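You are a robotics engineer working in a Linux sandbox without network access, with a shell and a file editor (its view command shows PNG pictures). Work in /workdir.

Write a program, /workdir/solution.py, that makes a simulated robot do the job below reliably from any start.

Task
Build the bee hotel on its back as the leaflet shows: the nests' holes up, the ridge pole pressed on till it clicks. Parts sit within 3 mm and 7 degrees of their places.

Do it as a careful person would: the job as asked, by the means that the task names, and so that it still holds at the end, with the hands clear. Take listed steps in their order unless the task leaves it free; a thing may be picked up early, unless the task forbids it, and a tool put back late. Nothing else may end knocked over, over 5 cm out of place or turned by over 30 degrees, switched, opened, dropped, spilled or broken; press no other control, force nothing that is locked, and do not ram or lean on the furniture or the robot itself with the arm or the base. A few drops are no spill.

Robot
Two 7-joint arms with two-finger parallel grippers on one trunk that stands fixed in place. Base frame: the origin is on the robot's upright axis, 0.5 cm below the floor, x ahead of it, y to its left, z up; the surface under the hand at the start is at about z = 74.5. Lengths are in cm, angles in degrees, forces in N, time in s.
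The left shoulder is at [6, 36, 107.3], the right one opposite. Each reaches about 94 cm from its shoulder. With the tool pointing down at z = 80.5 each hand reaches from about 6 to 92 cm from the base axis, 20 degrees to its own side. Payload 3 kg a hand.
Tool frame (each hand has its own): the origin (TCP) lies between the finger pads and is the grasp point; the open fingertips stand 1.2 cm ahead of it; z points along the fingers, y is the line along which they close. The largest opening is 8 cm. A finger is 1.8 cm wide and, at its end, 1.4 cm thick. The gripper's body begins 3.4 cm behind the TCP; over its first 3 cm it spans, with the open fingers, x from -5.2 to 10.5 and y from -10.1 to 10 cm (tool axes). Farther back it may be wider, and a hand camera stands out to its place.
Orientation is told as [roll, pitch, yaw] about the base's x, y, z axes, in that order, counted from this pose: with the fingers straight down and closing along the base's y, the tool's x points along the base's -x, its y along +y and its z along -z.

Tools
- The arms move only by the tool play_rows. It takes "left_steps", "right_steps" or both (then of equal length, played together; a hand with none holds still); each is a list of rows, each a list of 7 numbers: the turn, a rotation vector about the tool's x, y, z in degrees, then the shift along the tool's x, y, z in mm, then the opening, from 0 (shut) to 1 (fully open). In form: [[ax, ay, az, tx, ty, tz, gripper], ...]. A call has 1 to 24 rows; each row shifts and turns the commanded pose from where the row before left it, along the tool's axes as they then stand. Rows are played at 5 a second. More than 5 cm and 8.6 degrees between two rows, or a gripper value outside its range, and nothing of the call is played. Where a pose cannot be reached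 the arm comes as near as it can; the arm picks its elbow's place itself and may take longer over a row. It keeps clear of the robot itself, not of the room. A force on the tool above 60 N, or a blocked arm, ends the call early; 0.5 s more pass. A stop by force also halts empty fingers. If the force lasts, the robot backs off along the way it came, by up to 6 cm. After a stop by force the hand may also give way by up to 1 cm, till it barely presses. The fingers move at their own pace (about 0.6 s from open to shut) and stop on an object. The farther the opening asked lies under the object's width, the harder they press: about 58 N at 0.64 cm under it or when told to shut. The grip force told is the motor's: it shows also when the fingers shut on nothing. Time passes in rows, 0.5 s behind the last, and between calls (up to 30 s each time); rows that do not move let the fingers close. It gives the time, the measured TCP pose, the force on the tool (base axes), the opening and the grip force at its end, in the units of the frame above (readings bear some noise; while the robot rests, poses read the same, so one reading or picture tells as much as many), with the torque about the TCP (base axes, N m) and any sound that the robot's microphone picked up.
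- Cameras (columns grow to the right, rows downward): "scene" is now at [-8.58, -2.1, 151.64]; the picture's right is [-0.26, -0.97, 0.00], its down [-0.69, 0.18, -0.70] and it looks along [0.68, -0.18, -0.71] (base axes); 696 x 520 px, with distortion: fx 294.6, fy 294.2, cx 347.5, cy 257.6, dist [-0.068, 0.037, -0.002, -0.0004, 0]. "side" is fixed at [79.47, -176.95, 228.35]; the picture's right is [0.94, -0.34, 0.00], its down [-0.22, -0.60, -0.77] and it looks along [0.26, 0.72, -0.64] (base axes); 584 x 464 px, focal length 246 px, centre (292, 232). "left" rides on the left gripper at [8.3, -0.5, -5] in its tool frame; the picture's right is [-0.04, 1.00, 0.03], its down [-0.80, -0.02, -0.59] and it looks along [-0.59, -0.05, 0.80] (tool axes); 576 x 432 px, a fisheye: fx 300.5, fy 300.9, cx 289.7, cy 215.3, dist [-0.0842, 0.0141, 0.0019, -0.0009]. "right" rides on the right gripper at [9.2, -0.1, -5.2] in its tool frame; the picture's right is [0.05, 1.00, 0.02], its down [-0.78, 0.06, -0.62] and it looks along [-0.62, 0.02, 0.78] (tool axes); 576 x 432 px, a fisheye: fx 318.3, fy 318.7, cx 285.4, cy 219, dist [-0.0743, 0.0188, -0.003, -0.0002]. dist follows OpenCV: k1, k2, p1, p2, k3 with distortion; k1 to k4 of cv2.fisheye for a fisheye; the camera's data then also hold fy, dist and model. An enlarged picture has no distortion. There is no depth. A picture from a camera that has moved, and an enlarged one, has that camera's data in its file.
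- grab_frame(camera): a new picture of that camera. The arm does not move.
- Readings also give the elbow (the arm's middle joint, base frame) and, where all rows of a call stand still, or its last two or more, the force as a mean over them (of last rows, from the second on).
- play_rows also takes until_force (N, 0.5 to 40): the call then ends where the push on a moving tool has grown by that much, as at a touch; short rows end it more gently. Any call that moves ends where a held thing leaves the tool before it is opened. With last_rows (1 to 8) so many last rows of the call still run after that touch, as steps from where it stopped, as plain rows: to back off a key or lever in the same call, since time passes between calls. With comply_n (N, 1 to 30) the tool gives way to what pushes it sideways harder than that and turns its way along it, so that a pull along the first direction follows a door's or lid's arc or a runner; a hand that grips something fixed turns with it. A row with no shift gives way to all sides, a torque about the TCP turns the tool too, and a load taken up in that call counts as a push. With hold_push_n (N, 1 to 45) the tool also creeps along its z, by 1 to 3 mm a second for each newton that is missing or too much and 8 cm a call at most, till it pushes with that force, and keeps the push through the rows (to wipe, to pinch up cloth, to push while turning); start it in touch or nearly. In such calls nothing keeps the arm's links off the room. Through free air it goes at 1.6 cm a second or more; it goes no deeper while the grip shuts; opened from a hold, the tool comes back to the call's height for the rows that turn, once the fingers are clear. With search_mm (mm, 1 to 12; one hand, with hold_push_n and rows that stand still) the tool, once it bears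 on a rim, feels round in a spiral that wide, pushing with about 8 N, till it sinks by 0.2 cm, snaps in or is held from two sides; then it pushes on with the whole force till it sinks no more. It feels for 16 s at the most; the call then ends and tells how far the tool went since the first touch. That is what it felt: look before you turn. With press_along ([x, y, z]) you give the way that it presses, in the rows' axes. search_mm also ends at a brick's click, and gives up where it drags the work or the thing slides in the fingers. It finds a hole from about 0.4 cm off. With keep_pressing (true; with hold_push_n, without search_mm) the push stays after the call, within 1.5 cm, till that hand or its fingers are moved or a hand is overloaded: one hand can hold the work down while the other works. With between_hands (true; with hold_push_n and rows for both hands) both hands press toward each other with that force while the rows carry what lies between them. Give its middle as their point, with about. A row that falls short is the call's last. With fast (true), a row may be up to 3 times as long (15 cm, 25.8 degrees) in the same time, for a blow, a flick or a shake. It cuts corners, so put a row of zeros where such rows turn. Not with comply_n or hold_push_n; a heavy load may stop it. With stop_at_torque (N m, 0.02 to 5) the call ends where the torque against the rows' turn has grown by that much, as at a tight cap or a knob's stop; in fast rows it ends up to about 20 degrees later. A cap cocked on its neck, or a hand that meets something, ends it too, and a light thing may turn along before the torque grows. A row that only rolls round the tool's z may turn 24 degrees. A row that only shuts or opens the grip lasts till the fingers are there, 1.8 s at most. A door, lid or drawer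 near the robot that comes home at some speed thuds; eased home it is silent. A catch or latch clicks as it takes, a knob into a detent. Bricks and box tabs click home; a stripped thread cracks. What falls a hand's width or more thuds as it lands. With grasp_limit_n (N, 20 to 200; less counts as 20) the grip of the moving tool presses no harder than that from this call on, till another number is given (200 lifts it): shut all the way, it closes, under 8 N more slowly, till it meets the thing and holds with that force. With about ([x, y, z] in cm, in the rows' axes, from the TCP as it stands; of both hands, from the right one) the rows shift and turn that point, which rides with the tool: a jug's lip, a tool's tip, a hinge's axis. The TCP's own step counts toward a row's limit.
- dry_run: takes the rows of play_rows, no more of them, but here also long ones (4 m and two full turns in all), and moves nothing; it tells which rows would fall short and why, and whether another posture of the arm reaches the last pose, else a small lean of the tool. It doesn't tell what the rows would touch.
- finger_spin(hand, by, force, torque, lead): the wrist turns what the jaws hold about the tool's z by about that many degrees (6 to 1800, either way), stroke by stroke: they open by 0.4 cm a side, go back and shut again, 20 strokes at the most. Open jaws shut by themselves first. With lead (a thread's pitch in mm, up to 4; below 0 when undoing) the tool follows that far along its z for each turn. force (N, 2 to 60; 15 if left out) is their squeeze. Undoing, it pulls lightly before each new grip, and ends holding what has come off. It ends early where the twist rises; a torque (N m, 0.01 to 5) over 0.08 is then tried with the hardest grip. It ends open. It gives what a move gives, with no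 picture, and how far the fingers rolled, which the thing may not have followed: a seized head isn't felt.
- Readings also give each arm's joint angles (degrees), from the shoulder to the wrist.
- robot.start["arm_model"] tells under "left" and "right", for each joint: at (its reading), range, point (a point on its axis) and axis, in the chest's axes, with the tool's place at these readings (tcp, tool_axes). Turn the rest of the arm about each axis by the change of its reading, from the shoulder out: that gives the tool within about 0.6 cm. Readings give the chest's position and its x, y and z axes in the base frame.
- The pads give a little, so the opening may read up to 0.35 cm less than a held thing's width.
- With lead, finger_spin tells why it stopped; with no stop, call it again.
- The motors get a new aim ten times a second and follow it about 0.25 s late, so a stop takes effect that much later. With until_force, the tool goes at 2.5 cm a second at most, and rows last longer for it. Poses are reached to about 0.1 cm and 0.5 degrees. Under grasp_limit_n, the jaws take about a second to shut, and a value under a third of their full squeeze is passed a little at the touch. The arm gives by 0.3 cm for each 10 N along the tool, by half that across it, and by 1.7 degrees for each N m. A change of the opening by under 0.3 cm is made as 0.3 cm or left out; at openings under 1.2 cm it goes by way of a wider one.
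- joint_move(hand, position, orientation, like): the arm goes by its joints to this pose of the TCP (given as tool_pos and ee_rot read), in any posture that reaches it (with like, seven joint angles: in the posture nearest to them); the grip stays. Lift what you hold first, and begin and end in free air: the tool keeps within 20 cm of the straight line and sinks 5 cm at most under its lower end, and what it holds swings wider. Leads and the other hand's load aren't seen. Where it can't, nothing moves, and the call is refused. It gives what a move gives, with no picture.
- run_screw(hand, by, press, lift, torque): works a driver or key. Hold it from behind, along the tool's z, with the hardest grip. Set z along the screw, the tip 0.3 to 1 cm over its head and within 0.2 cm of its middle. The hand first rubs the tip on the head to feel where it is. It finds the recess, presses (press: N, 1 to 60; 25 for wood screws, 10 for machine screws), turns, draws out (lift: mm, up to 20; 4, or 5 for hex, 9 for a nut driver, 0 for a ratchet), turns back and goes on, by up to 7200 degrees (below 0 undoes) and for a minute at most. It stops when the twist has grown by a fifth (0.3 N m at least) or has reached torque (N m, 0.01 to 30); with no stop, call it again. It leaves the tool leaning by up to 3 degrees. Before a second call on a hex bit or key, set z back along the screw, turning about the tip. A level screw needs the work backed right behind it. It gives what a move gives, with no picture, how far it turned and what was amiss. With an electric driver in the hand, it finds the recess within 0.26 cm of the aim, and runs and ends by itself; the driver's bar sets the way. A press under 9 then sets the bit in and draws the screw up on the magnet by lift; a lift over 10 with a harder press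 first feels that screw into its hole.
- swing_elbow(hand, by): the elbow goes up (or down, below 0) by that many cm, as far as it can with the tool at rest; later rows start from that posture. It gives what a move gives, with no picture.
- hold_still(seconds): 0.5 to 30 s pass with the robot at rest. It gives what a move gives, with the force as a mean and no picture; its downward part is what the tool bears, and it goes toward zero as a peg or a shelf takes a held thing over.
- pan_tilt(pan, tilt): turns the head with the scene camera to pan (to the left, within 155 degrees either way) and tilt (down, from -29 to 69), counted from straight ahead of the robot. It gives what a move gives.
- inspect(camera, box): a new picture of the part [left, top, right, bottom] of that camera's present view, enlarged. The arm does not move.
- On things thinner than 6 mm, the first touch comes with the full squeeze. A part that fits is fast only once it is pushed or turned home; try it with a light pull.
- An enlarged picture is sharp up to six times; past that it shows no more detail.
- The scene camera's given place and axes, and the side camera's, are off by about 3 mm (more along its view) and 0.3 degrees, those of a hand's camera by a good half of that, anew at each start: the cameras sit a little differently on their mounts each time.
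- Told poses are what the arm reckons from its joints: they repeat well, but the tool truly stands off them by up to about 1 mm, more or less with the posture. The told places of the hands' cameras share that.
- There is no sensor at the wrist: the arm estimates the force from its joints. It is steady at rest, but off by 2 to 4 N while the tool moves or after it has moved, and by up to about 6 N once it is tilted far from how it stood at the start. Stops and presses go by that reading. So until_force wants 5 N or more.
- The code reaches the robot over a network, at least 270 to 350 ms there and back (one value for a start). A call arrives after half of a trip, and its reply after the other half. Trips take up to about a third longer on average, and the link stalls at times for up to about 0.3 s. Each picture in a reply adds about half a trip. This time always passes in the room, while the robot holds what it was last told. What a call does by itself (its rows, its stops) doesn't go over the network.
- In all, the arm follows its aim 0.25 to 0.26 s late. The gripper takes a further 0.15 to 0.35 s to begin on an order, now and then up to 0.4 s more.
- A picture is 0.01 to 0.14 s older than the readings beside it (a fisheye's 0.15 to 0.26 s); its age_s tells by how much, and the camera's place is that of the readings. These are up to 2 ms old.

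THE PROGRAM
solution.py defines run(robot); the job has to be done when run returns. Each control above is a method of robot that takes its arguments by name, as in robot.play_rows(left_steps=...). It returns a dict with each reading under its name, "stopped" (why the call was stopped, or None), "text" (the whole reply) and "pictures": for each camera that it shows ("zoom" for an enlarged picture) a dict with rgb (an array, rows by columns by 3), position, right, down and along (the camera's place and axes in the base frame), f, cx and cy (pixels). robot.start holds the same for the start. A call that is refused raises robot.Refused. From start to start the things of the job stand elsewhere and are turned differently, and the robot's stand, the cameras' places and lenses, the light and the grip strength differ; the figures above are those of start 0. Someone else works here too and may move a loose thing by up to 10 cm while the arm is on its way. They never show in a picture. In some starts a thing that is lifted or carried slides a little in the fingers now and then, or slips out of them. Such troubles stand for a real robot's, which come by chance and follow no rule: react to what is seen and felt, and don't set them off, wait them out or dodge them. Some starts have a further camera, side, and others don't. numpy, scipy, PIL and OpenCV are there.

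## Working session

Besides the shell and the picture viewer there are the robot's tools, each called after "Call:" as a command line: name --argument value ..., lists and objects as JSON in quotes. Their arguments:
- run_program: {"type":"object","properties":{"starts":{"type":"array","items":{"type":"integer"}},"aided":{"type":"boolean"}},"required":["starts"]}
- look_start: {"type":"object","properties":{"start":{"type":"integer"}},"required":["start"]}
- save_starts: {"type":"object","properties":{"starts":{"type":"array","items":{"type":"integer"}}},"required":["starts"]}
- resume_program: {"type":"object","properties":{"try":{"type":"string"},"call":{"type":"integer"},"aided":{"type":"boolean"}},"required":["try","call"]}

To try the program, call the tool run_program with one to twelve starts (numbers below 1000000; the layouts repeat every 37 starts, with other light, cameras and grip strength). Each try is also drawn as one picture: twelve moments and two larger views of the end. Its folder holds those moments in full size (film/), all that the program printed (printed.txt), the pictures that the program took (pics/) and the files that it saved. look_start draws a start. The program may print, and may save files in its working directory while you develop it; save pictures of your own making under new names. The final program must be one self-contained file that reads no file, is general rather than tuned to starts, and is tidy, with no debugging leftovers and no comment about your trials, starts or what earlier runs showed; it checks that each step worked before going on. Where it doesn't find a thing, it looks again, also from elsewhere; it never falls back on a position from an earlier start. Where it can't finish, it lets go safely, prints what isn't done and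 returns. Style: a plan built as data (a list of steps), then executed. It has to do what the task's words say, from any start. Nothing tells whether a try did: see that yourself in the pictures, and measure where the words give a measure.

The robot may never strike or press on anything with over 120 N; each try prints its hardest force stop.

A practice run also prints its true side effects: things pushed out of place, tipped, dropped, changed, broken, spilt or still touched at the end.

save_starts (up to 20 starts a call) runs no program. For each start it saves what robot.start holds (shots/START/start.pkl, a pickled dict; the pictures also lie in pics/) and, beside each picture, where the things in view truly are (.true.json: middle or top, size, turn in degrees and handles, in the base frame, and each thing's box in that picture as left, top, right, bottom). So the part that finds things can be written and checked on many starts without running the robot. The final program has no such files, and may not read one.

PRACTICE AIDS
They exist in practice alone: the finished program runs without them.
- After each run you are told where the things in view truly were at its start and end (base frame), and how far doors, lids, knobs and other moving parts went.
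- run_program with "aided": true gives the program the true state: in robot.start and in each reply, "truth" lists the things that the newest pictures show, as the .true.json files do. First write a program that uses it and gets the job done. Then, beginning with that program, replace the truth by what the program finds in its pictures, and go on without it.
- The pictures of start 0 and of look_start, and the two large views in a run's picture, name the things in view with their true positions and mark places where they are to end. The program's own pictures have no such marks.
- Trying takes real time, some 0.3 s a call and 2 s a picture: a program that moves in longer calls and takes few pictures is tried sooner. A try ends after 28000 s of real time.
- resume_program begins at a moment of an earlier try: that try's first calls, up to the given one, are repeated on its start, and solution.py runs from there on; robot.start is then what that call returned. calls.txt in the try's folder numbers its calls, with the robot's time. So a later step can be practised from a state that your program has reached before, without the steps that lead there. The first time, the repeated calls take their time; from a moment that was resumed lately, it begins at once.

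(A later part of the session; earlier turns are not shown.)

```bash
cd /workdir; cat src/a_geometry.py src/b_models.py
```

```text
"""Builds the bee hotel on its back, step by step as the leaflet shows.

PLAN lists the steps and Builder carries them out.  Every part is found by fitting its model to
the hand cameras' pictures, and is checked in its seat before the next one is fetched.  Lengths are
in cm, angles in degrees, and a pose is a 4 x 4 matrix in the base frame unless it is named otherwise.
"""
import contextlib
import copy
import functools
import itertools
from collections import namedtuple

import cv2
import numpy as np
from scipy import fft, ndimage
from scipy.spatial import ConvexHull, cKDTree
from scipy.spatial.transform import Rotation

# ---------------------------------------------------------------------------- poses

X, Y, Z = np.eye(3)


def unit(v):
    v = np.asarray(v, float)
    return v / np.maximum(np.linalg.norm(v, axis=-1, keepdims=True), 1e-9)


def pose(position=(0, 0, 0), axes=np.eye(3)):
    matrix = np.eye(4)
    matrix[:3, :3], matrix[:3, 3] = axes, position
    return matrix


def turn(rotvec):
    return pose(axes=cv2.Rodrigues(np.radians(rotvec))[0])


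def flat_pose(x, y, z, yaw=0.0):
    return pose((x, y, z)) @ turn(Z * yaw)


def inverse(matrix):
    return pose(-matrix[:3, :3].T @ matrix[:3, 3], matrix[:3, :3].T)


def apply(matrix, points):
    return np.asarray(points, float) @ matrix[:3, :3].T + matrix[:3, 3]


def shifted(matrix, by):
    return pose(by) @ matrix


def scaled(matrix, factor):
    return pose(matrix[:3, 3] * factor, matrix[:3, :3])


def turn_between(a, b):
    """The rotation vector from pose a to pose b, in a's axes."""
    return Rotation.from_matrix(a[:3, :3].T @ b[:3, :3]).as_rotvec(degrees=True)


def angle_between(a, b):
    return np.degrees(np.arccos(np.clip((np.sum(a[:3, :3] * b[:3, :3]) - 1) / 2, -1, 1)))


def gap(a, b):
    return np.linalg.norm(a[:3, 3] - b[:3, 3])


def heading(v):
    return np.degrees(np.arctan2(v[1], v[0]))


def wrap(angle, period=360.0):
    return (angle + period / 2) % period - period / 2


def ring(radius, count, centre=(0, 0), start=0.0):
    angles = np.radians(start + 360 * np.arange(count) / count)
    return np.add(centre, radius * np.c_[np.cos(angles), np.sin(angles)])


def stack(*layers):
    """The corners of a solid, from (outline, height) pairs."""
    return np.vstack([np.c_[outline, np.full(len(outline), z)] for outline, z in layers])


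def box(x, y, z):
    return np.array(list(itertools.product(x, y, z)), float)


def rectangle(half_x, half_y, centre=(0, 0)):
    return np.add(centre, [(-half_x, -half_y), (half_x, -half_y), (half_x, half_y), (-half_x, half_y)])


def along(a, b, spacing):
    count = max(1, int(round(np.linalg.norm(b - a) / spacing)))
    return a + (b - a) * ((np.arange(count) + 0.5) / count)[:, None]


# ---------------------------------------------------------------------------- the kit's parts
# Sizes are for a kit of scale 1; the scale of the kit at hand is measured.  A part's origin is
# the middle of its underside.  The shell's is under the middle of its box, with y to the ridge.

FLOOR, RIM, PEG_TOP = 1.4, 5.8, 4.0
OUTER, INNER, GROOVE = 8.1, 6.9, 7.31
PITCH, SLOT = 4.8, 0.66
DIVIDER = (14.5, 0.6, 4.4)
NEST = (3.96, 3.96, 6.4)
NEST_TIPS = (0, 0, NEST[2] - 1.8)
GABLE = (14.4, 4.1, 4.4)
ROOF = (11.0, 1.4, 7.5)
POLE = (2.2, 2.2, 8.3)
GABLE_PEG, GABLE_BORE = (2.6, 9.42), -0.81
ROOF_MIDDLE, ROOF_BORE, ROOF_SLOPE = (5.845, 10.46), 3.2, 32.0
RIDGE_PEG, POLE_BORE = 13.74, 0.42
PLATE_TIP, EAVE = 15.11, 10.9
RACK_FLOOR, RACK_TOP = 0.8, 2.4
LEAFLET = (14.5, 42.0, 27.0)


# A way to stand or lie on the table: the outline that then shows from above, its height, and where to grip.
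Rest = namedtuple("Rest", "pose outline height period clamps")
# A place to grip a part: the point between the fingertips, the heading of the jaws' line, the width, and
# by how much more the jaws open.  One that costs ROUGH or more serves only to fetch the part to a better
# place; where the jaws stand askew (a rotation vector), the part swings round by that much as they shut.
# One that costs SHOVE is a place a gap behind the part, from which the fingers can push it.
PICK_GAP, NARROW_GAP, SHOVE_GAP = 1.4, 0.7, 1.5
ROUGH, SHOVE = 4.0, 20.0
Clamp = namedtuple("Clamp", "tips yaw width cost askew slack", defaults=[0.0, np.zeros(3), PICK_GAP])


def askew(clamps, axis, angles):
    return [clamp._replace(cost=max(clamp.cost, ROUGH) + angle / 30, askew=axis * angle * way,
                           slack=PICK_GAP + max(angle / 18, angle / 7 - 4))
            for clamp in clamps for angle in angles for way in (-1, 1)]


def lying_clamps(skin):
    length, width, _ = np.ptp(skin, axis=0)

    def tips(share, bite=1.1):
        heights = skin[np.abs(skin[:, 0] - share * length) < 0.5, 2]
        return share * length, 0, max(0.15, (heights.min() + heights.max()) / 2 - bite)

    angles = [angle for angle in (15, 30, 45, 57) if width + angle / 10 < 8]
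    clamps = [Clamp(tips(x), 90, width) for x in (0, -0.25, 0.25)]
    clamps += [Clamp(tips(x, 0.5), 90, width, 2.0, slack=NARROW_GAP) for x in (0, -0.25, 0.25)]
    clamps += [Clamp(tips(x), 90, width, 1.5) for x in (-0.38, 0.38) if length > 10]
    clamps += [Clamp(tips(0), 0, length, ROUGH + 1)] * bool(length < 7)
    clamps += askew([Clamp(tips(x), 90, width) for x in (0, -0.33, 0.33)], Z, angles[:-1])
    clamps += askew([Clamp(tips(x), 90, width, 2 * ROUGH) for x in np.linspace(-0.4, 0.4, 5)], Z, angles[1:])
    return clamps + [Clamp((end * (length / 2 + 3.2), y, 0.4), yaw, 0.0, SHOVE + abs(y) + abs(yaw) / 30)
                     for end in (-1, 1) for y, yaw in ((0, 0), (-0.4, 0), (0.4, 0), (0, -30), (0, 30))]


def border(polygon):
    """Points round a counter-clockwise polygon, each with the normal that points inward."""
    return np.array([(point, unit(b - a)[::-1] * (-1, 1))
                     for a, b in zip(polygon, np.roll(polygon, -1, axis=0)) for point in along(a, b, 0.25)])


class Shape:
    """A union of convex solids, with the edges a camera can see of it and points on its skin."""

    def __init__(self, size, colour, period, clamps=()):
        self.size, self.colour, self.period, self.clamps = np.array(size), colour, period, list(clamps)
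        self.solids, self.corners = [], np.zeros((0, 3))
        self.edges = np.zeros((0, 4, 3))    # point, direction, and each side's normal times its width
        self.outline = np.zeros((0, 2, 2))  # the top face's border: point, and normal into the face
        self.skin = np.zeros((0, 3))
        self.mouths = np.zeros((0, 3))      # of the holes that tell one end from the other
        self.lying, self.twists = [], (0,)

    @property
    def upright(self):
        return Rest(np.eye(4), self.outline, self.size[2], self.period, self.clamps)

    @property
    def rests(self):
        return [self.upright, *self.lying]

    def add_solid(self, corners, shown=lambda points, directions: True, spacing=0.5):
        planes = ConvexHull(corners).equations
        planes = planes[np.unique(planes.round(3) + 0.0, axis=0, return_index=True)[1]]
        on = np.abs(corners @ planes[:, :3].T + planes[:, 3]) < 2e-3
        edges = []
        for i, j in itertools.combinations(range(len(planes)), 2):
            ends = corners[on[:, i] & on[:, j]]
            if len(ends) == 2:
                way = unit(ends[1] - ends[0])
                sides = [planes[k, :3] * np.linalg.norm(np.cross(corners[on[:, k]] - ends[0], way), axis=1).max()
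                         for k in (i, j)]
                edges += [(point, way, *sides) for point in along(*ends, 0.35)]
        edges = np.array(edges)
        edges = edges[shown(edges[:, 0], edges[:, 1]) & (self.depth(edges[:, 0]) > 0.01)]
        apart = (self.edges[:, 0] @ planes[:, :3].T + planes[:, 3]).max(axis=1) > 0.01
        self.edges = np.vstack([self.edges[apart], edges])
        grid = box(*(np.linspace(a, b, int((b - a) / spacing) + 2) for a, b in zip(corners.min(0), corners.max(0))))
        depths = grid @ planes[:, :3].T + planes[:, 3]
        skin = (grid - depths.max(1)[:, None] * planes[depths.argmax(1), :3])[np.abs(depths.max(1)) < spacing / 2]
        skin = skin[(skin @ planes[:, :3].T + planes[:, 3]).max(axis=1) < 0.02]
        self.skin = np.vstack([self.skin, skin, corners])
        self.solids.append(planes)
        self.corners = np.vstack([self.corners, corners])

    def add_border(self, polygon, hole=False, drawn=True, sunk=0.0):
        """A border of the top face, counter-clockwise; drawn if it is not an edge of a solid already."""
        self.outline = np.vstack([self.outline, border(polygon) * [[1], [-1 if hole else 1]]])
        for point, (x, y) in border(polygon) if drawn else ():
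            self.add_mark((*point, self.size[2] - sunk), (y, -x, 0), Z * min(1.0, np.ptp(polygon, axis=0).max()))

    def add_lying(self, tipped, twists=(0,), rounded=False):
        """A way to lie: turned by tipped, with the length along x, and by any of the twists about the part's own axis."""
        corners = apply(tipped, self.corners)
        low, high = corners.min(axis=0), corners.max(axis=0)
        laid = shifted(tipped, -np.r_[(low + high)[:2] / 2, low[2]])
        flat = apply(laid, self.corners)[:, :2].round(2)
        outline, height = border(flat[ConvexHull(flat).vertices]), (high - low)[2] / (2 if rounded else 1)
        self.twists, clamps = twists, lying_clamps(apply(laid, self.skin))
        self.lying += [Rest(laid @ turn(Z * (twist + more)), outline, height, 180, clamps)
                       for more in range(0, 360, self.period) for twist in twists]

    def add_hole(self, centre, radius, sunk=0.0):
        self.add_border(ring(radius / np.cos(np.pi / 8), 8, centre), hole=True, sunk=sunk)
        self.mouths = np.vstack([self.mouths, (*centre, self.size[2])])

    def add_mark(self, point, direction, facing):
        """An edge that shows when the surface that bears it faces the camera; facing is as long as the feature is wide."""
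        self.edges = np.vstack([self.edges, [(point, direction, facing, np.zeros(3))]])

    def joined(self, other, seat, drawn):
        """This shape with another one fixed to it, whose edges are drawn too or only hide."""
        whole = copy.copy(self)
        whole.solids = self.solids + [planes @ inverse(seat) for planes in other.solids]
        whole.corners = np.vstack([self.corners, apply(seat, other.corners)])
        if drawn:
            whole.edges = np.vstack([self.edges, other.edges @ seat[:3, :3].T + np.outer((1, 0, 0, 0), seat[:3, 3])])
        return whole

    def depth(self, points):
        """Roughly how far the points lie outside the shape."""
        depths = [(points @ planes[:, :3].T + planes[:, 3]).max(axis=1) for planes in self.solids]
        return np.min(depths, axis=0) if depths else np.ones(len(points))


def upright_only(points, directions):
    return np.abs(directions[:, 2]) > 0.99


def make_shell():
    shape = Shape((2 * OUTER, 2 * OUTER, RIM), "wood", 90)
    eave = PLATE_TIP - EAVE * np.tan(np.radians(ROOF_SLOPE))
    plate = [(0, PLATE_TIP), (EAVE, eave), (-EAVE, eave), (EAVE - 0.75, eave - 1.3), (0.75 - EAVE, eave - 1.3)]
    shape.add_solid(stack((plate, 0), (plate, FLOOR)), lambda p, d: p[:, 2] > 0.1)
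    shape.add_solid(box((-OUTER, OUTER), (-OUTER, OUTER), (0, FLOOR)), lambda p, d: p[:, 2] > 0.1)
    for quarter in range(4):
        side = turn(Z * 90 * quarter)
        shape.add_solid(apply(side, box((-OUTER, OUTER), (GROOVE, OUTER), (FLOOR, RIM))))
        for span in between_slots(GROOVE):
            shape.add_solid(apply(side, box(span, (INNER, GROOVE), (FLOOR, RIM))),
                            lambda p, d: np.abs(p[:, :2]).max(axis=1) < INNER + 0.01)
        shape.clamps += [Clamp(apply(side, ((INNER + OUTER) / 2, y, RIM - 2)), 90 * quarter, OUTER - INNER, bool(y))
                         for y in (0, -PITCH, PITCH)]
        behind = apply(side, (OUTER + SHOVE_GAP + 0.9, 1.5 * side[0, 0], RIM - 1.1))
        shape.clamps.append(Clamp(behind, 90 * quarter + 90, 6.0, SHOVE, slack=0.0))
    bores = [apply(roof_seat(side), [(x, 0, 0)])[0, :2] for side in (-1, 1) for x in (-ROOF_BORE, ROOF_BORE)]
    for peg in [(0, RIDGE_PEG), GABLE_PEG, (-GABLE_PEG[0], GABLE_PEG[1]), *bores]:
        shape.add_solid(stack((ring(0.31, 8, peg), FLOOR), (ring(0.31, 8, peg), PEG_TOP - 0.15)), upright_only)
    shape.add_border(rectangle(OUTER, OUTER), drawn=False)
    shape.add_border(rectangle(INNER, INNER), hole=True, drawn=False)
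    return shape


def between_slots(end):
    near, far = (PITCH - SLOT) / 2, (PITCH + SLOT) / 2
    return (-end, -far), (-near, near), (far, end)


def board_clamps(size, aside, bites):
    return [Clamp((x, 0, size[2] - bite), 90, size[1], 2 * bool(x) + bites[0] - bite) for x in (0, -aside, aside) for bite in bites]


def make_divider(colour, slots_up):
    shape = Shape(DIVIDER, colour, 180, board_clamps(DIVIDER, PITCH, (1.5, 1.0)))
    end, half, height = DIVIDER[0] / 2, DIVIDER[1] / 2, DIVIDER[2]
    pieces = [((-end, end), [(0.1, 0.1, 0), (0, 0, 0.35), (0, 0, height / 2)])]
    pieces += [(span, [(0, 0, height / 2), (0, 0, height - 0.4), (0.15, 0.1, height)]) for span in between_slots(end)]
    for (a, b), layers in pieces:
        shape.add_solid(stack(*((rectangle((b - a) / 2 - less_x, half - less_y, ((a + b) / 2, 0)), z if slots_up else height - z)
                                for less_x, less_y, z in layers)))
    shape.add_border(rectangle(end - 0.1, half), drawn=False)
    shape.mouths = box((-PITCH / 2, PITCH / 2), [0], [height - 0.6 if slots_up else 0.6])
    shape.add_lying(turn(X * 90))
    return shape


def brim_clamps(yaws, width, aside):
    """Where room or reach is short, a nest is fetched by its brim, even a little off its middle."""
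    return [Clamp(apply(turn(Z * yaw), (0, y, NEST[2] - 1.4)), yaw, width, ROUGH + 1 + 4 * abs(y), slack=NARROW_GAP + 0.1)
            for yaw in yaws for y in (0, -aside, aside) if not y or yaw % 15 == 0]


def make_block():
    shape = Shape(NEST, "red", 180, [Clamp(NEST_TIPS, yaw, 4.0) for yaw in (0, 90)])
    shape.clamps += askew(shape.clamps, Z, [10, 20]) + brim_clamps((0, 90), 4.0, 1.2)
    body, face = rectangle(2.01, 2.01), rectangle(1.91, 1.91)
    shape.add_solid(stack((face, 0), (body, 0.11), (body, NEST[2] - 0.11), (face, NEST[2])))
    shape.add_border(rectangle(1.97, 1.97), drawn=False)
    for x in (-0.9, 0.9):
        shape.add_border(rectangle(0.245, 1.3, (x, 0)), hole=True)
    shape.mouths = box((-0.9, 0.9), (-0.3, 0.3), [NEST[2]])
    shape.add_lying(turn(Y * 90), (0, 90))
    return shape


def round_clamps():
    return [Clamp(NEST_TIPS, yaw, 3.9) for yaw in range(15, 180, 30)] + brim_clamps(range(5, 180, 10), 3.9, 0.7)


def make_canes():
    shape = Shape(NEST, "straw", 60, round_clamps())
    body = ring(NEST[0] / 2, 12)
    shape.add_solid(stack((body, 0), (body, NEST[2])), upright_only)
    for centre in [(0, 0), *ring(0.795, 6), *ring(1.56, 12)]:
        shape.add_hole(centre, 0.22)
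    strings = [NEST[2] * share + side for share in (0.25, 0.75) for side in (-0.155, 0.155)]
    for x, y in body:
        way = unit((-y, x, 0))
        shape.add_mark((x, y, 0), way, unit((x, y, -0.4)))
        shape.add_mark((x, y, NEST[2]), way, unit((x, y, -6)))
        for z, aside in itertools.product(strings, (-0.1, 0.1)):
            shape.add_mark((x, y, z) + aside * way, way, 0.2 * unit((x, y, 0)))
    shape.add_lying(turn(Y * 90) @ turn(Z * 15), (0, 30), rounded=True)
    return shape


def make_log():
    shape = Shape(NEST, "wood", 60, round_clamps())
    body, face = ring(1.96, 24), ring(1.81, 24)
    shape.add_solid(stack((face, 0), (body, 0.13), (body, NEST[2] - 0.13), (face, NEST[2])),
                    lambda p, d: p[:, 2] < NEST[2] - 0.5)
    shape.add_border(face)
    for x, y in body:
        shape.add_mark((x, y, NEST[2] - 0.13), unit((-y, x, 0)), unit((x, y, -6)))
    shape.add_hole((0, 0), 0.34)
    for centre in ring(1.1, 6):
        shape.add_hole(centre, 0.26)
    shape.add_lying(turn(Y * 90), (0, 15, -15, 30), rounded=True)
    return shape


def make_gable():
    """Only the gable's middle has parallel faces; its slopes tend to squeeze it out of the jaws."""
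    shape = Shape(GABLE, "yellow", 360, [Clamp((0, 0, GABLE[2] - 1.25), 90, GABLE[1])])
    deep = [Clamp((0, 0, GABLE[2] - 2.0), 90, GABLE[1], ROUGH)]
    brims = [Clamp((x, 0, GABLE[2] - 1.05), 90, GABLE[1], ROUGH + 1 + 2 * abs(x)) for x in (0, -0.9, 0.9)]
    slopes = [Clamp((side * x, y, GABLE[2] - 2.2), 90 - side * 15, width, 3 * ROUGH)
              for side in (-1, 1) for x, y, width in ((3.0, -0.75, 3.2), (5.7, -1.45, 1.7))]
    shape.clamps += brims + slopes + askew(deep + slopes, X, (14, 25))
    shape.clamps += askew(deep + brims, Z, (12, 24)) + askew(slopes, Z, (15, 30, 45))
    end, half = GABLE[0] / 2, GABLE[1] / 2
    face = np.array([(-end, -half), (end, -half), (end, 0.38 - half), (0.78, half), (-0.78, half), (-end, 0.38 - half)])
    shape.add_solid(stack((face, 0), (face, GABLE[2])))
    shape.add_border(face, drawn=False)
    for x, y, radius in ((-GABLE_PEG[0], GABLE_BORE, 0.32), (GABLE_PEG[0], GABLE_BORE, 0.42), (0, -0.81, 0.35),
                         (0, 0.8, 0.35), (-1.3, 0, 0.25), (1.3, 0, 0.25), (-4.21, -1.21, 0.25), (4.21, -1.21, 0.25)):
        shape.add_hole((x, y), radius)
    for roll in (0, -150, 150):
        shape.add_lying(turn(X * 90) @ turn(Z * roll))
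    return shape


def make_roof():
    shape = Shape(ROOF, "blue", 180, board_clamps(ROOF, ROOF_BORE, (1.6, 1.0)))
    face = rectangle(ROOF[0] / 2, ROOF[1] / 2)
    shape.add_solid(stack((face, 0), (face, ROOF[2])))
    shape.add_border(face, drawn=False)
    for x in (-ROOF_BORE, ROOF_BORE):
        shape.add_hole((x, 0), 0.35, sunk=0.12)
    shape.add_lying(turn(X * 90))
    return shape


def make_pole():
    shape = Shape(POLE, "red", 15, [Clamp((0, 0, POLE[2] - 1.7), yaw, POLE[0]) for yaw in range(0, 180, 30)])
    body = ring(POLE[0] / 2 + 0.01, 20)
    shape.add_solid(stack((body, 0), (body, POLE[2] - 0.24), (ring(POLE[0] / 2 - 0.24, 20), POLE[2])),
                    lambda p, d: np.abs(p[:, 2] - POLE[2] + 0.24) > 0.01)
    shape.add_border(body, drawn=False)
    for x, y in ring(POLE_BORE, 12):
        shape.add_mark((x, y, 0), unit((-y, x, 0)), -Z)
    shape.mouths = stack((ring(0.12, 6), 0))
    shape.add_lying(turn(Y * 90), rounded=True)
    return shape


def make_cheeks(size):
    """The piece of a rack that holds a board of this size, in the board's frame."""
    shape = Shape((0.82 * size[0], size[1] + 4.4, RACK_TOP), "wood", 180)
    for side in (-1, 1):
        across = side * (size[1] / 2 + np.array([0.1, 2.2]))
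        shape.add_solid(box(shape.size[0] * np.array([-0.5, 0.5]), across, (-RACK_FLOOR, RACK_TOP - RACK_FLOOR)))
    return shape


def make_leaflet():
    """The leaflet stands like a tent, with its origin at the foot of its face."""
    shape = Shape(LEAFLET, "white", 360)
    depth, width, height = LEAFLET
    corners = [(x, y, z) for x, z in ((0, 0), (depth, height), (1.5 * depth, 0)) for y in (-width / 2, width / 2)]
    shape.add_solid(np.array(corners), lambda p, d: p[:, 0] < depth + 0.01, spacing=1.2)
    return shape


def roof_seat(side):
    return flat_pose(side * ROOF_MIDDLE[0], ROOF_MIDDLE[1], FLOOR, -side * ROOF_SLOPE)


def make_shapes():
    return {"shell": make_shell(), "white divider": make_divider("white", True),
            "green divider": make_divider("green", False), "nest block": make_block(),
            "cane bundle": make_canes(), "drilled log": make_log(), "gable block": make_gable(),
            "roof board": make_roof(), "ridge pole": make_pole(), "leaflet": make_leaflet()}


class Thing:
    """A shape somewhere in the room."""

    def __init__(self, kind, shape, at, scale):
        self.kind, self.shape, self.at, self.scale = kind, shape, at, scale
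        self.seat = None    # where it sits in the shell's frame, once it is built in
        self.rack = None    # the piece of a rack that it was found in
        self.known_way_up = at[2, 2] > 0.7

    def copy(self, at):
        return Thing(self.kind, self.shape, at, self.scale)

    def flipped(self, angle=180):
        """The same thing end for end, which leaves its silhouette as it is."""
        middle = pose(Z * self.size[2] / 2)
        return self.copy(self.at @ middle @ turn(Y * angle) @ inverse(middle))

    def place(self, points):
        return apply(self.at, np.asarray(points) * self.scale)

    @property
    def size(self):
        return self.shape.size * self.scale

    @property
    def middle(self):
        return self.place(Z * self.shape.size[2] / 2)

    @property
    def skin(self):
        return self.place(self.shape.skin)

    @property
    def resting(self):
        """Which of its ways to rest the thing is nearest to."""
        return int(np.argmax([rest.pose[2, :3] @ self.at[2, :3] for rest in self.shape.rests]))

    @property
    def rest(self):
        return self.shape.rests[self.resting]

    @property
    def stands(self):
        return self.resting == 0

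    def depth(self, points):
        return self.shape.depth(apply(inverse(self.at), points) / self.scale)

    def hides(self, eye, points):
        """Which of the points this thing hides from the eye."""
        back = inverse(self.at)
        eye = apply(back, eye) / self.scale
        rays = apply(back, points) / self.scale - eye
        low, high = self.shape.corners.min(axis=0), self.shape.corners.max(axis=0)
        near = np.flatnonzero(pierced(np.c_[np.vstack([np.eye(3), -np.eye(3)]), np.r_[-high, low]], eye, rays))
        hidden = np.zeros(len(points), bool)
        if len(near):
            hidden[near] = np.any([pierced(planes, eye, rays[near]) for planes in self.shape.solids], axis=0)
        return hidden


def pierced(planes, eye, rays):
    """Which of the stretches from the eye to eye + ray pass through a convex solid."""
    rates = rays @ planes[:, :3].T + 1e-12
    crossings = -(planes[:, :3] @ eye + planes[:, 3] + 0.01) / rates
    enter = np.where(rates < 0, crossings, 0).max(axis=1, initial=0)
    leave = np.where(rates > 0, crossings, 1).min(axis=1, initial=1)
    return enter < leave
```

```bash
cd /workdir; cat src/d_arm.py src/e_bench.py src/f_routes.py
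```

```text
# ---------------------------------------------------------------------------- the arms

POINTING_DOWN = np.diag([-1.0, 1.0, -1.0, 1.0])
FINGERTIP = 1.2
FULL_OPENING = 8.0
SQUEEZE = 0.6    # the jaws press with full force when asked to shut by this much more
FLANGE, WRIST_OFFSET, WRIST_RADIUS = 20.7, 8.8, 6.5
FULL_STRETCH, EASY_STRETCH, LEAST_STRETCH = 71.6, 68.5, 27.0
ROLL_RANGE = 150
ELBOW_UP = [-38, -37, 0, 144, 0, 72, -38]    # joint angles with plenty of room on all sides


class Setback(Exception):
    """Something did not go as planned, and may go better from a fresh look."""

    def __init__(self, words, thing=None):
        super().__init__(words)
        self.thing = thing


class Lost(Setback):
    """A thing is not where it was last known to be."""


@functools.lru_cache(maxsize=64)
def hand_boxes(opening):
    """The fingers, the hand's body and the wrist as (low corner, high corner) in the tool frame."""
    half = opening / 2
    finger = [((-0.9, half, -0.55), (0.9, half + 1.4, FINGERTIP)),
              ((-1.0, half + 0.3, -1.3), (1.0, half + 1.95, -0.55)),
              ((-1.1, half + 0.8, -3.4), (1.1, half + 2.65, -1.3))]
    other = [((low[0], -high[1], low[2]), (high[0], -low[1], high[2])) for low, high in finger]
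    body = [((-2.3, -10.2, -10.5), (2.3, 10.2, -3.4)), ((-5.3, -2.0, -7.5), (-2.3, 2.0, -3.6)),
            ((2.3, -2.6, -10.0), (11.2, 2.6, -3.0)), ((-5.5, -5.5, -26.0), (5.5, 5.5, -10.0))]
    return np.array(finger + other + body)


class Hand:
    """The hand as something that hides things from a camera."""

    def __init__(self, tool, opening):
        self.tool, self.opening = tool, opening

    def hides(self, eye, points):
        eye = apply(inverse(self.tool), eye)
        rays = apply(inverse(self.tool), points) - eye
        sides = np.vstack([np.eye(3), -np.eye(3)])
        return np.any([pierced(np.c_[sides, np.r_[-high, low] - np.tile((0.05, 0.02, 0), 2)], eye, rays)
                       for low, high in hand_boxes(self.opening)[:7]], axis=0)


def lean_of(tool):
    """The rotation vector that tips a tool from straight down to where it points."""
    return unit(np.cross(-Z, tool[:3, 2])) * np.degrees(np.arccos(np.clip(-tool[2, 2], -1, 1)))


def points_down(tool):
    return tool[2, 2] < -0.55


def tool_pose(position, yaw=0.0, lean=(0, 0, 0)):
    return pose(position) @ turn(lean) @ turn(Z * yaw) @ POINTING_DOWN


class Arm:
    def __init__(self, robot, side):
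        self.robot, self.side, self.sign = robot, side, 1 if side == "left" else -1
        self.reply = robot.start
        self.shoulder = np.add(robot.start["chest position"], (6, 36 * self.sign, 0))
        self.asked = FULL_OPENING
        self.lens_fix = np.eye(4)
        self.load, self.grip = None, None    # the thing held, and how
        self.gauged, self.heard_click = False, False
        self.mishaps = []                    # poses that did not work out
        self.sight = self.look()

    def read(self, name):
        return np.array(self.reply[f"{self.side}_{name}"], float)

    @property
    def opening(self):
        return float(self.read("opening"))

    @property
    def tool(self):
        axes = Rotation.from_euler("xyz", self.read("ee_rot"), degrees=True).as_matrix()
        return pose(self.read("tool_pos"), axes) @ POINTING_DOWN

    def wound_up(self, by=60):
        """Whether the elbow has wandered so far round that the joints may run out of room."""
        angles = self.read("joint angles")
        return max(abs(angles[0]) - 40, abs(angles[2])) > by

    def outward(self, point):
        return unit((point - self.shoulder) * (1, 1, 0))

    def wrist(self, tool):
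        way, out = tool[:3, 2], self.outward(tool[:3, 3])
        return tool[:3, 3] - FLANGE * way - WRIST_OFFSET * unit(out - out @ way * way)

    def stretch(self, tool):
        return np.linalg.norm(self.wrist(tool) - self.shoulder)

    def roll(self, tool):
        """The hand's turn about its own axis, from the middle of its range."""
        yaw = heading(-(turn(-lean_of(tool)) @ tool)[:3, 0])
        return wrap(yaw - heading(self.outward(tool[:3, 3])) + 45 * self.sign)

    def reaches(self, tool, stretch=FULL_STRETCH):
        return LEAST_STRETCH < self.stretch(tool) < stretch and abs(self.roll(tool)) < ROLL_RANGE

    def bad_luck(self, tool):
        return sum(4.0 if angle_between(tool, other) < 10 else 1.0 for other in self.mishaps if gap(tool, other) < 10)

    def between(self, start, end, stride=4.0, swing=7.5):
        """Poses that lead from one pose to another, the way round that the wrist can turn."""
        first, last = (np.r_[tool[:3, 3], self.roll(tool) + heading(self.outward(tool[:3, 3])) - 45 * self.sign,
                             lean_of(tool)] for tool in (start, end))
        change = last - first
        count = int(max(np.linalg.norm(change[:3]) / stride, (abs(change[3]) + np.linalg.norm(change[4:])) / swing)) + 1
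        return [tool_pose(v[:3], v[3], v[4:]) for v in np.linspace(first, last, count + 1)[1:]]

    def rows(self, waypoints, **pace):
        poses = [self.tool]
        for waypoint in waypoints:
            poses += self.between(poses[-1], waypoint, **pace)
        return [[*turn_between(a, b).tolist(), *(10 * (inverse(a) @ b)[:3, 3]).tolist(), self.asked / FULL_OPENING]
                for a, b in zip(poses, poses[1:])]

    def play(self, rows, **options):
        """Plays the rows and lets the arm come to rest; tells whether all of them ran."""
        rows = rows + [[0.0] * 6 + [self.asked / FULL_OPENING]] * 2
        for first in range(0, len(rows), 24):
            self.reply = self.robot.play_rows(**{f"{self.side}_steps": rows[first:first + 24]}, **options)
            self.heard_click |= any(sound in str(self.reply.get("heard")) for sound in ("click", "snap"))
            if self.load:
                self.follow_load()
            if self.reply["stopped"]:
                return False
        return True

    def follow_load(self):
        load, empty = self.load, self.asked + 0.3 * min(SQUEEZE, self.grip.clamp.width)
        load.at = self.tool @ self.grip.hold
        if "left the tool" in str(self.reply["stopped"]) or self.opening < empty:
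            self.load = None
            raise Lost(f"the {load.kind} slipped out of the fingers", load)

    def move(self, *waypoints, stride=4.0):
        """Moves through free air."""
        for way in (waypoints, waypoints[-1:]):
            if not self.play(self.rows(way, stride=stride)):
                raise Setback(f"the {self.side} arm was stopped: {self.reply['stopped']}")
            if gap(self.tool, way[-1]) < 0.6 and angle_between(self.tool, way[-1]) < 3:
                return
            if gap(self.tool, way[-1]) > 5:
                break
        self.mishaps.append(waypoints[-1])
        raise Setback(f"the {self.side} arm fell short")

    def unwind(self, goal):
        """Goes by the joints to a pose that points down, with the elbow up."""
        with contextlib.suppress(self.robot.Refused):
            self.robot.joint_move(hand=self.side, position=goal[:3, 3].tolist(),
                                  orientation=[0, 0, float(heading(-goal[:3, 0]))], like=ELBOW_UP)
        self.play([])
        if gap(self.tool, goal) > 4:
            raise Setback(f"the {self.side} arm did not get out of the way")

    def settle(self, goal, within=0.07):
        """Moves a short way, and makes up for the play in the joints."""
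        for _ in range(3):
            if gap(self.tool, goal) > within or angle_between(self.tool, goal) > 6 * within:
                self.move(goal, stride=1.0)

    def feel(self, *waypoints, force=8.0, stride=0.5):
        """Moves till the tool meets something; tells whether it got there untouched."""
        return self.play(self.rows(waypoints, stride=stride), until_force=force)

    def rise(self, by):
        self.move(shifted(self.tool, Z * by), stride=1.0)

    def push_down(self, force, aside=(0, 0, 0), **options):
        row = [0.0] * 3 + (2.0 * np.dot(aside, self.tool[:3, :3])).tolist() + [self.asked / FULL_OPENING]
        self.play([row] * 5, hold_push_n=force, press_along=(-self.tool[2, :3]).tolist(), **options)

    def can_go(self, *waypoints):
        """Whether the robot itself finds these poses within reach."""
        rows = self.rows(waypoints, stride=25, swing=45)
        return len(rows) > 24 or "fall short" not in self.robot.dry_run(**{f"{self.side}_steps": rows})["text"]

    def open_to(self, opening):
        self.asked = float(np.clip(opening, 0, FULL_OPENING))
        self.play([])

    def look(self, points=None):
        """A picture from where the hand is: the whole view, or an enlargement round these points."""
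        if points is None:
            picture = self.robot.grab_frame(camera=self.side)["pictures"][self.side]
        else:
            pixels = self.sight.moved_to(self.tool).project(points)
            size = np.array(self.sight.image.shape[1::-1])
            half = np.clip(np.ptp(pixels, axis=0).max() / 2 + 8, 50, 180)
            middle = np.clip((pixels.min(axis=0) + pixels.max(axis=0)) / 2, half, size - 1 - half)
            window = np.r_[middle - half, middle + half].round().astype(int).tolist()
            picture = self.robot.inspect(camera=self.side, box=window)["pictures"]["zoom"]
        return View(picture, self, self.tool, self.opening)

    def aimed_at(self, point, distance, yaw, slant):
        """The tool pose from which the point shows clear of the fingers, seen so far off the vertical."""
        tool = tool_pose(point, yaw, (24 - slant) * turn(Z * yaw)[:3, 1])
        return tool @ pose(-self.sight.mount[:3, 3] - distance * turn(Y * -24)[:3, 2])


# ---------------------------------------------------------------------------- what is on the table

KIT = {"drilled log": 4, "cane bundle": 4, "nest block": 1, "gable block": 1, "roof board": 2,
       "green divider": 2, "white divider": 2, "ridge pole": 1}
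RACKED = ("white divider", "green divider", "roof board")
NESTS = ("drilled log", "cane bundle", "nest block")
USUAL_TABLE = 74.3
WORK_AREA = np.array([(32.0, -84.0), (102.0, 76.0)])


def grid(area, spacing, heights):
    return box(*(np.arange(low, high, spacing) for low, high in area.T), heights)


def area_seen(view, height):
    points = grid(WORK_AREA, 2.0, [height])
    points = points[view.frames(view.project(points)) & (unit(view.eye - points)[:, 2] > 0.5), :2]
    return np.array([points.min(axis=0) - 3, points.max(axis=0) + 3]) if len(points) else WORK_AREA / 9


def belief(found):
    """How well a picture bears a thing out; SURE and more means that it is there."""
    return found.edges * min(1.0, 0.3 + found.colour)


SURE = 0.42


class Bench:
    """What is known of the table and the things on it."""

    def __init__(self):
        self.shapes = make_shapes()
        self.cheeks = {kind: make_cheeks(self.shapes[kind].size) for kind in RACKED}
        self.table, self.shell, self.leaflet = USUAL_TABLE, None, None
        self.parts, self.racks = [], []
        self.let_downs = []                   # places where a part seemed to be, and was not
        self.footprints = np.zeros((0, 2))    # points that are known to be on the table

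    def imagined(self):
        """A copy on which things can be moved in thought."""
        other = copy.copy(self)
        other.shell, other.parts = copy.copy(self.shell), [copy.copy(part) for part in self.parts]
        for part in other.parts:
            part.known_way_up = True
        return other

    def without(self, parts):
        other = copy.copy(self)
        other.parts = [part for part in self.parts if part not in parts]
        return other

    def things(self, but=None):
        things = [thing for thing in [self.shell, self.leaflet, *self.parts, *self.racks] if thing and thing is not but]
        if but and but.kind == "hotel":
            return [thing for thing in things if thing.seat is None and thing is not self.shell]
        return things

    def hotel(self):
        """The shell with what is built in, as one thing; the nests and the roof sit too loosely to go by."""
        shape = self.shell.shape
        for part in self.parts:
            if part.seat is not None:
                shape = shape.joined(part.shape, part.seat, drawn=part.kind not in (*NESTS, "roof board"))
        return Thing("hotel", shape, self.shell.at, self.shell.scale)

    def loose(self, kind):
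        """The parts of a kind that are not built in yet: first those that stand, and those near the shell."""
        parts = [part for part in self.parts if part.kind == kind and part.seat is None]
        return sorted(parts, key=lambda part: (not part.stands, gap(part.at, self.shell.at)))

    def missing(self):
        counts = {kind: count - sum(part.kind == kind for part in self.parts) for kind, count in KIT.items()}
        return {kind: count for kind, count in counts.items() if count}

    def in_shell(self, seat):
        return self.shell.at @ scaled(seat, self.shell.scale)

    def shift_shell(self, at):
        self.shell.at = at
        for part in self.parts:
            if part.seat is not None:
                part.at = self.in_shell(part.seat)

    def add(self, part):
        self.parts.append(part)
        self.racks += [part.rack] if part.rack else []
        self.footprints = np.vstack([self.footprints, part.place(part.shape.corners)[:, :2]])

    def forget(self, part):
        self.parts.remove(part)
        self.let_downs.append(part.middle)
        self.racks = [rack for rack in self.racks if rack is not part.rack]

    def inset(self, points):
        """How far the points lie inside what is known to be table."""
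        sides = ConvexHull(self.footprints).equations
        return -(points @ sides[:, :2].T + sides[:, 2]).max(axis=-1)

    def find_leaflet(self, views):
        """Finds the leaflet as the face that is paler all round than what lies just beyond its border."""
        depth, width, height = LEAFLET
        rim = border(rectangle(5, 5))[::4]
        inner, outer = ((rim[:, 0] + way * 0.4 * rim[:, 1] + (5, 0)) / 10 @ [(depth, 0, height), (0, width, 0)] for way in (1, -1))
        places, yaws = grid(np.array([(60, -60), (112, 50)]), 2.0, [self.table]), np.arange(-45, 46, 5)
        scores = np.zeros((len(yaws), len(places)))
        for view in views:
            pale = np.log(cv2.GaussianBlur(view.image.min(axis=2), (0, 0), 1.5) + 15)
            for row, yaw in enumerate(yaws):
                near, far = (view.project(places[:, None] + apply(turn(Z * yaw), points)) for points in (inner, outer))
                scores[row] += np.mean(np.clip(sample(pale, near) - sample(pale, far), -0.3, 0.7) * view.frames(far), axis=1)
        row, column = np.unravel_index(scores.argmax(), scores.shape)
        if scores.max() > 0.1 * len(views):
            self.leaflet = Thing("leaflet", self.shapes["leaflet"], flat_pose(*places[column], yaws[row]), 1.0)
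            fit(self.leaflet, views, play=(0.8, 0.8, 0.5, 0.1, 1.0, 2.0), scale_play=0.02)

    def find_shell(self, views):
        """Finds the shell by its square rim, turned as the pictures agree, or as little as may be once it is known."""
        shape, known, rated = self.shapes["shell"], self.shell, []
        scales = (known.scale,) if known else (0.88, 0.92, 0.96, 1.0, 1.04, 1.08)
        spots = [(*found, view) for view in views
                 for found in spot(shape, shape.upright, view, self.table, scales, area_seen(view, self.table + RIM), 2)]
        for (_, at, scale, view), quarter in itertools.product(sorted(spots, key=lambda found: -found[0])[:5], range(4)):
            shell = Thing("shell", shape, at @ turn(Z * 90 * quarter), scale)
            if not known or angle_between(known.at, shell.at) < 50:
                built = [part.copy(shell.at @ scaled(part.seat, scale)) for part in self.parts if part.seat is not None]
                fit(shell, [view], built, scale_play=0.0 if known else 0.02)
                found = match(shell, view, built)
                if view.frames(view.project(shell.skin)).mean() > 0.85 and belief(found) > SURE:
                    rated.append((belief(found) * (1 if built else found.share), shell))

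        def backing(entry):
            own, shell = entry
            alike = [score for score, other in rated if gap(other.at, shell.at) < 2 and angle_between(other.at, shell.at) < 10]
            return (sum(alike) + SURE) / (len(alike) + 1), own

        if rated:
            _, shell = max(rated, key=backing)
            self.shell = known or shell
            self.shift_shell(shell.at)
            self.footprints = np.vstack([self.footprints, shell.place(shape.corners)[:, :2]])
        return bool(rated)

    def beliefs(self, part, views):
        """How well each of the pictures that should show a part bears it out."""
        others = [*self.things(but=part), *filter(None, [part.rack])]
        for view in views:
            if view.frames(view.project(part.middle)) and match(part, view, others).share > 0.4:
                trial = part.copy(part.at)
                fit(trial, [view], others, STANDING if part.kind not in RACKED else LOOSELY)
                yield belief(match(trial, view, others))

    def is_gone(self, part, views):
        return max(self.beliefs(part, views), default=1) < SURE

    def sightings(self, kind, view, usual):
        """What may be parts of this kind in a picture, resting as they usually do or else otherwise."""
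        shape, scale = self.shapes[kind], self.shell.scale
        rests = [(shape.upright, RACK_FLOOR * scale)] * (kind in RACKED) + [(rest, 0) for rest in shape.rests[:2]]
        rests = rests[::-1] if kind == "ridge pole" else rests
        for rest, raised in rests[:1] if usual else rests[1:]:
            area, count = area_seen(view, self.table + rest.height), 12 if shape.colour == "white" else KIT[kind] + 3
            for score, at, _ in spot(shape, rest, view, self.table + raised, (scale,), area, count):
                part = Thing(kind, shape, at, scale)
                if not self.taken(part):
                    part.rack = Thing("rack", self.cheeks[kind], at, scale) if raised else None
                    others = [*self.things(), *filter(None, [part.rack])]
                    fit(part, [view], others)
                    found = match(part, view, others)
                    if found.share > 0.4 and belief(found) > SURE:
                        yield score * belief(found), part, view

    def taken(self, part):
        """Whether the room that a part would take up is that of something known."""
        core = part.middle + 0.7 * (part.skin[::7] - part.middle)
        return any(np.mean(thing.depth(core) < (-0.1 if thing.kind == "rack" else 0.15)) > 0.05 for thing in self.things())

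    def find_parts(self, views):
        """Adds those of the missing parts that the pictures agree on; a plain shape takes more evidence."""
        for usual, kind in itertools.product((True, False), KIT):
            sightings = [found for view in views if kind in self.missing() for found in self.sightings(kind, view, usual)]
            rated = []
            for score, part, view in sorted(sightings, key=lambda found: -found[0]):
                if all(np.linalg.norm(other.middle - part.middle) > 1.2 for _, other in rated):
                    beliefs = list(self.beliefs(part, [other for other in views if other is not view]))
                    doubt = sum(np.linalg.norm(place - part.middle) < 3 for place in self.let_downs)
                    rated.append((score + (sum(beliefs) + 0.4) / (len(beliefs) + 1) - 0.15 * doubt, part))
            for evidence, part in sorted(rated, key=lambda found: -found[0]):
                enough = 0.65 if kind in NESTS and part.stands else 0.95
                if kind in self.missing() and evidence > enough and not self.taken(part):
                    self.add(part)

    def find_stray(self, kind, views):
        """Looks for a part that has come to rest anyhow where its colour shows from all sides, first near where one was lost."""
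        shape, scale = self.shapes[kind], self.shell.scale
        stains = {view: view.stains(shape.colour, self.things()) for view in views}
        points = np.stack(np.meshgrid(*(np.arange(*span, 0.8) for span in [*WORK_AREA.T, (self.table, self.table + 9)])), axis=-1)
        framed = np.array([view.frames(view.project(points)) for view in views])
        votes = np.sum(framed * [sample(image, view.project(points)) for view, image in stains.items()], axis=0)
        patches, count = ndimage.label(votes > 0.45 * (framed.sum(axis=0) + 2))
        seeds = [points[patches == label].mean(axis=0) for label in range(1, count + 1) if np.sum(patches == label) > 15]
        for seed in sorted(seeds, key=lambda seed: np.linalg.norm(seed - [self.shell.middle, *self.let_downs][-1]))[:6]:
            near = {view: image for view, image in stains.items() if view.frames(view.project(seed))}
            if len(near) > 1:
                part = Thing(kind, shape, tumble(shape, scale, seed, near), scale)
                fit(part, list(near), self.things(), ANYHOW, searches=2)
                if np.mean([0.2, *self.beliefs(part, views)]) > SURE + 0.1 and not self.taken(part):
                    part.known_way_up = False
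                    self.add(part)
                    break

    def cloud(self, but=None):
        """Points on top of everything that stands on the table."""
        points = np.vstack([np.zeros((0, 3)), *(thing.skin for thing in self.things(but))])
        points = points[np.argsort(-points[:, 2])]
        return points[np.unique(np.rint(points[:, :2] / 0.15) @ (1, 1e4), return_index=True)[1]]


# ---------------------------------------------------------------------------- routes


def hand_points(opening, spacing=3.0):
    return np.vstack([box(*(np.linspace(a, b, int((b - a) / spacing) + 2) for a, b in zip(low, high)))
                      for low, high in hand_boxes(opening)])


BODY_CORNERS = np.vstack([box(*corners.T) for corners in hand_boxes(0)[6:]])


def raised_to(tool, level):
    return shifted(tool, Z * max(0.0, level - tool[2, 3]))


def headroom(bench, arm, floor):
    """A function that tells how high a tool pose has to be for the hand and its load to pass over everything."""
    corner, cloud, relief = np.array([0, -130]), bench.cloud(but=arm.load), np.full((160, 260), floor)

    def cells(points):
        return tuple(np.clip(np.rint(points[:, :2] - corner), 0, np.subtract(relief.shape, 1)).astype(int).T)

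    np.maximum.at(relief, cells(cloud), cloud[:, 2])
    relief = ndimage.maximum_filter(relief, 3) + 1.3
    points = hand_points(max(arm.asked, arm.opening))
    if arm.load:
        points = np.vstack([points, apply(inverse(arm.tool), arm.load.skin)])

    def level(tool):
        placed = np.vstack([apply(tool, points), arm.wrist(tool) + box(*[(-4, -1.5, 1.5, 4)] * 2, [-WRIST_RADIUS])])
        return tool[2, 3] + np.max(relief[cells(placed)] - placed[:, 2])

    return level


def skim(bench, arm, goal):
    """How far a load gets without being lifted higher: toward its goal, and away from the table's edge."""
    level, ends = headroom(bench, arm, bench.table), [arm.tool]
    for x, y in ring(1, 24):
        ray = (shifted(arm.tool, (x * far, y * far, 0)) for far in range(1, 50))
        ends += list(itertools.takewhile(lambda tool: arm.reaches(tool) and level(tool) < tool[2, 3], ray))[:-2]
    return min(ends, key=lambda tool: np.linalg.norm((tool - goal)[:2, 3]) - 2 * min(bench.inset(tool[:2, 3]), 15))


def route(bench, arm, goal):
    """Waypoints that take the hand and its load to a pose, as low as things allow and round the leaflet."""
    movable = [part for part in bench.parts if part.seat is None and part is not arm.load and not part.rack]
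    needed = headroom(bench, arm, bench.table + max((part.rest.height for part in movable), default=0))
    start, best = arm.tool, (np.inf, None)
    for bend in (0, 10, 20, 30):
        straight = arm.between(start, goal, stride=2)
        halfway = straight[len(straight) // 2]
        ends = [start, *[shifted(halfway, -bend * arm.outward(halfway[:3, 3]))] * bool(bend), goal]
        way = [tool for a, b in zip(ends, ends[1:]) for tool in arm.between(a, b, stride=1.5)]
        level = max(map(needed, way))
        cost = level + 0.15 * bend + 100 * any(arm.stretch(raised_to(tool, level)) > FULL_STRETCH + 0.3 for tool in way)
        best = min(best, (cost, [raised_to(tool, level) for tool in ends] + [goal]), key=lambda entry: entry[0])
        if level < bench.table + 20 and cost < level + 50:
            break
    return best[1]


def box_gap(points, boxes, enough):
    """How far these boxes stay from the points, up to a gap that is enough."""
    low, high = boxes.transpose(1, 0, 2)
    for k in (2, 0, 1):
        points = points[(points[:, k] > low[:, k].min() - enough) & (points[:, k] < high[:, k].max() + enough)]
    beyond = np.maximum(np.maximum(low[..., None] - points.T, points.T - high[..., None]), 0)
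    return np.sqrt(np.einsum("ijk,ijk->ik", beyond, beyond).min(initial=enough ** 2))


def clearance(arm, tool, opening, cloud):
    """How far the fingers on their way down, and how far the rest of the hand, stay from these points."""
    cloud = cloud[cloud[:, 2] > min(tool[2, 3] - 4, apply(tool, BODY_CORNERS)[:, 2].min() - 1.5)]
    passed = cloud[(cloud[:, 2] > tool[2, 3]) & (np.abs(cloud[:, :2] - tool[:2, 3]).max(axis=1) < 7)]
    points, boxes = apply(inverse(tool), np.vstack([cloud, *(passed - Z * by for by in (1.5, 3, 4.5))])), hand_boxes(opening)
    offsets = cloud - arm.wrist(tool)
    wrist = np.sqrt(np.einsum("ij,ij->i", offsets, offsets).min(initial=1e4)) - WRIST_RADIUS
    return box_gap(points, boxes[:6], 2.0), min(box_gap(points, boxes[6:], 2.0), wrist)
```

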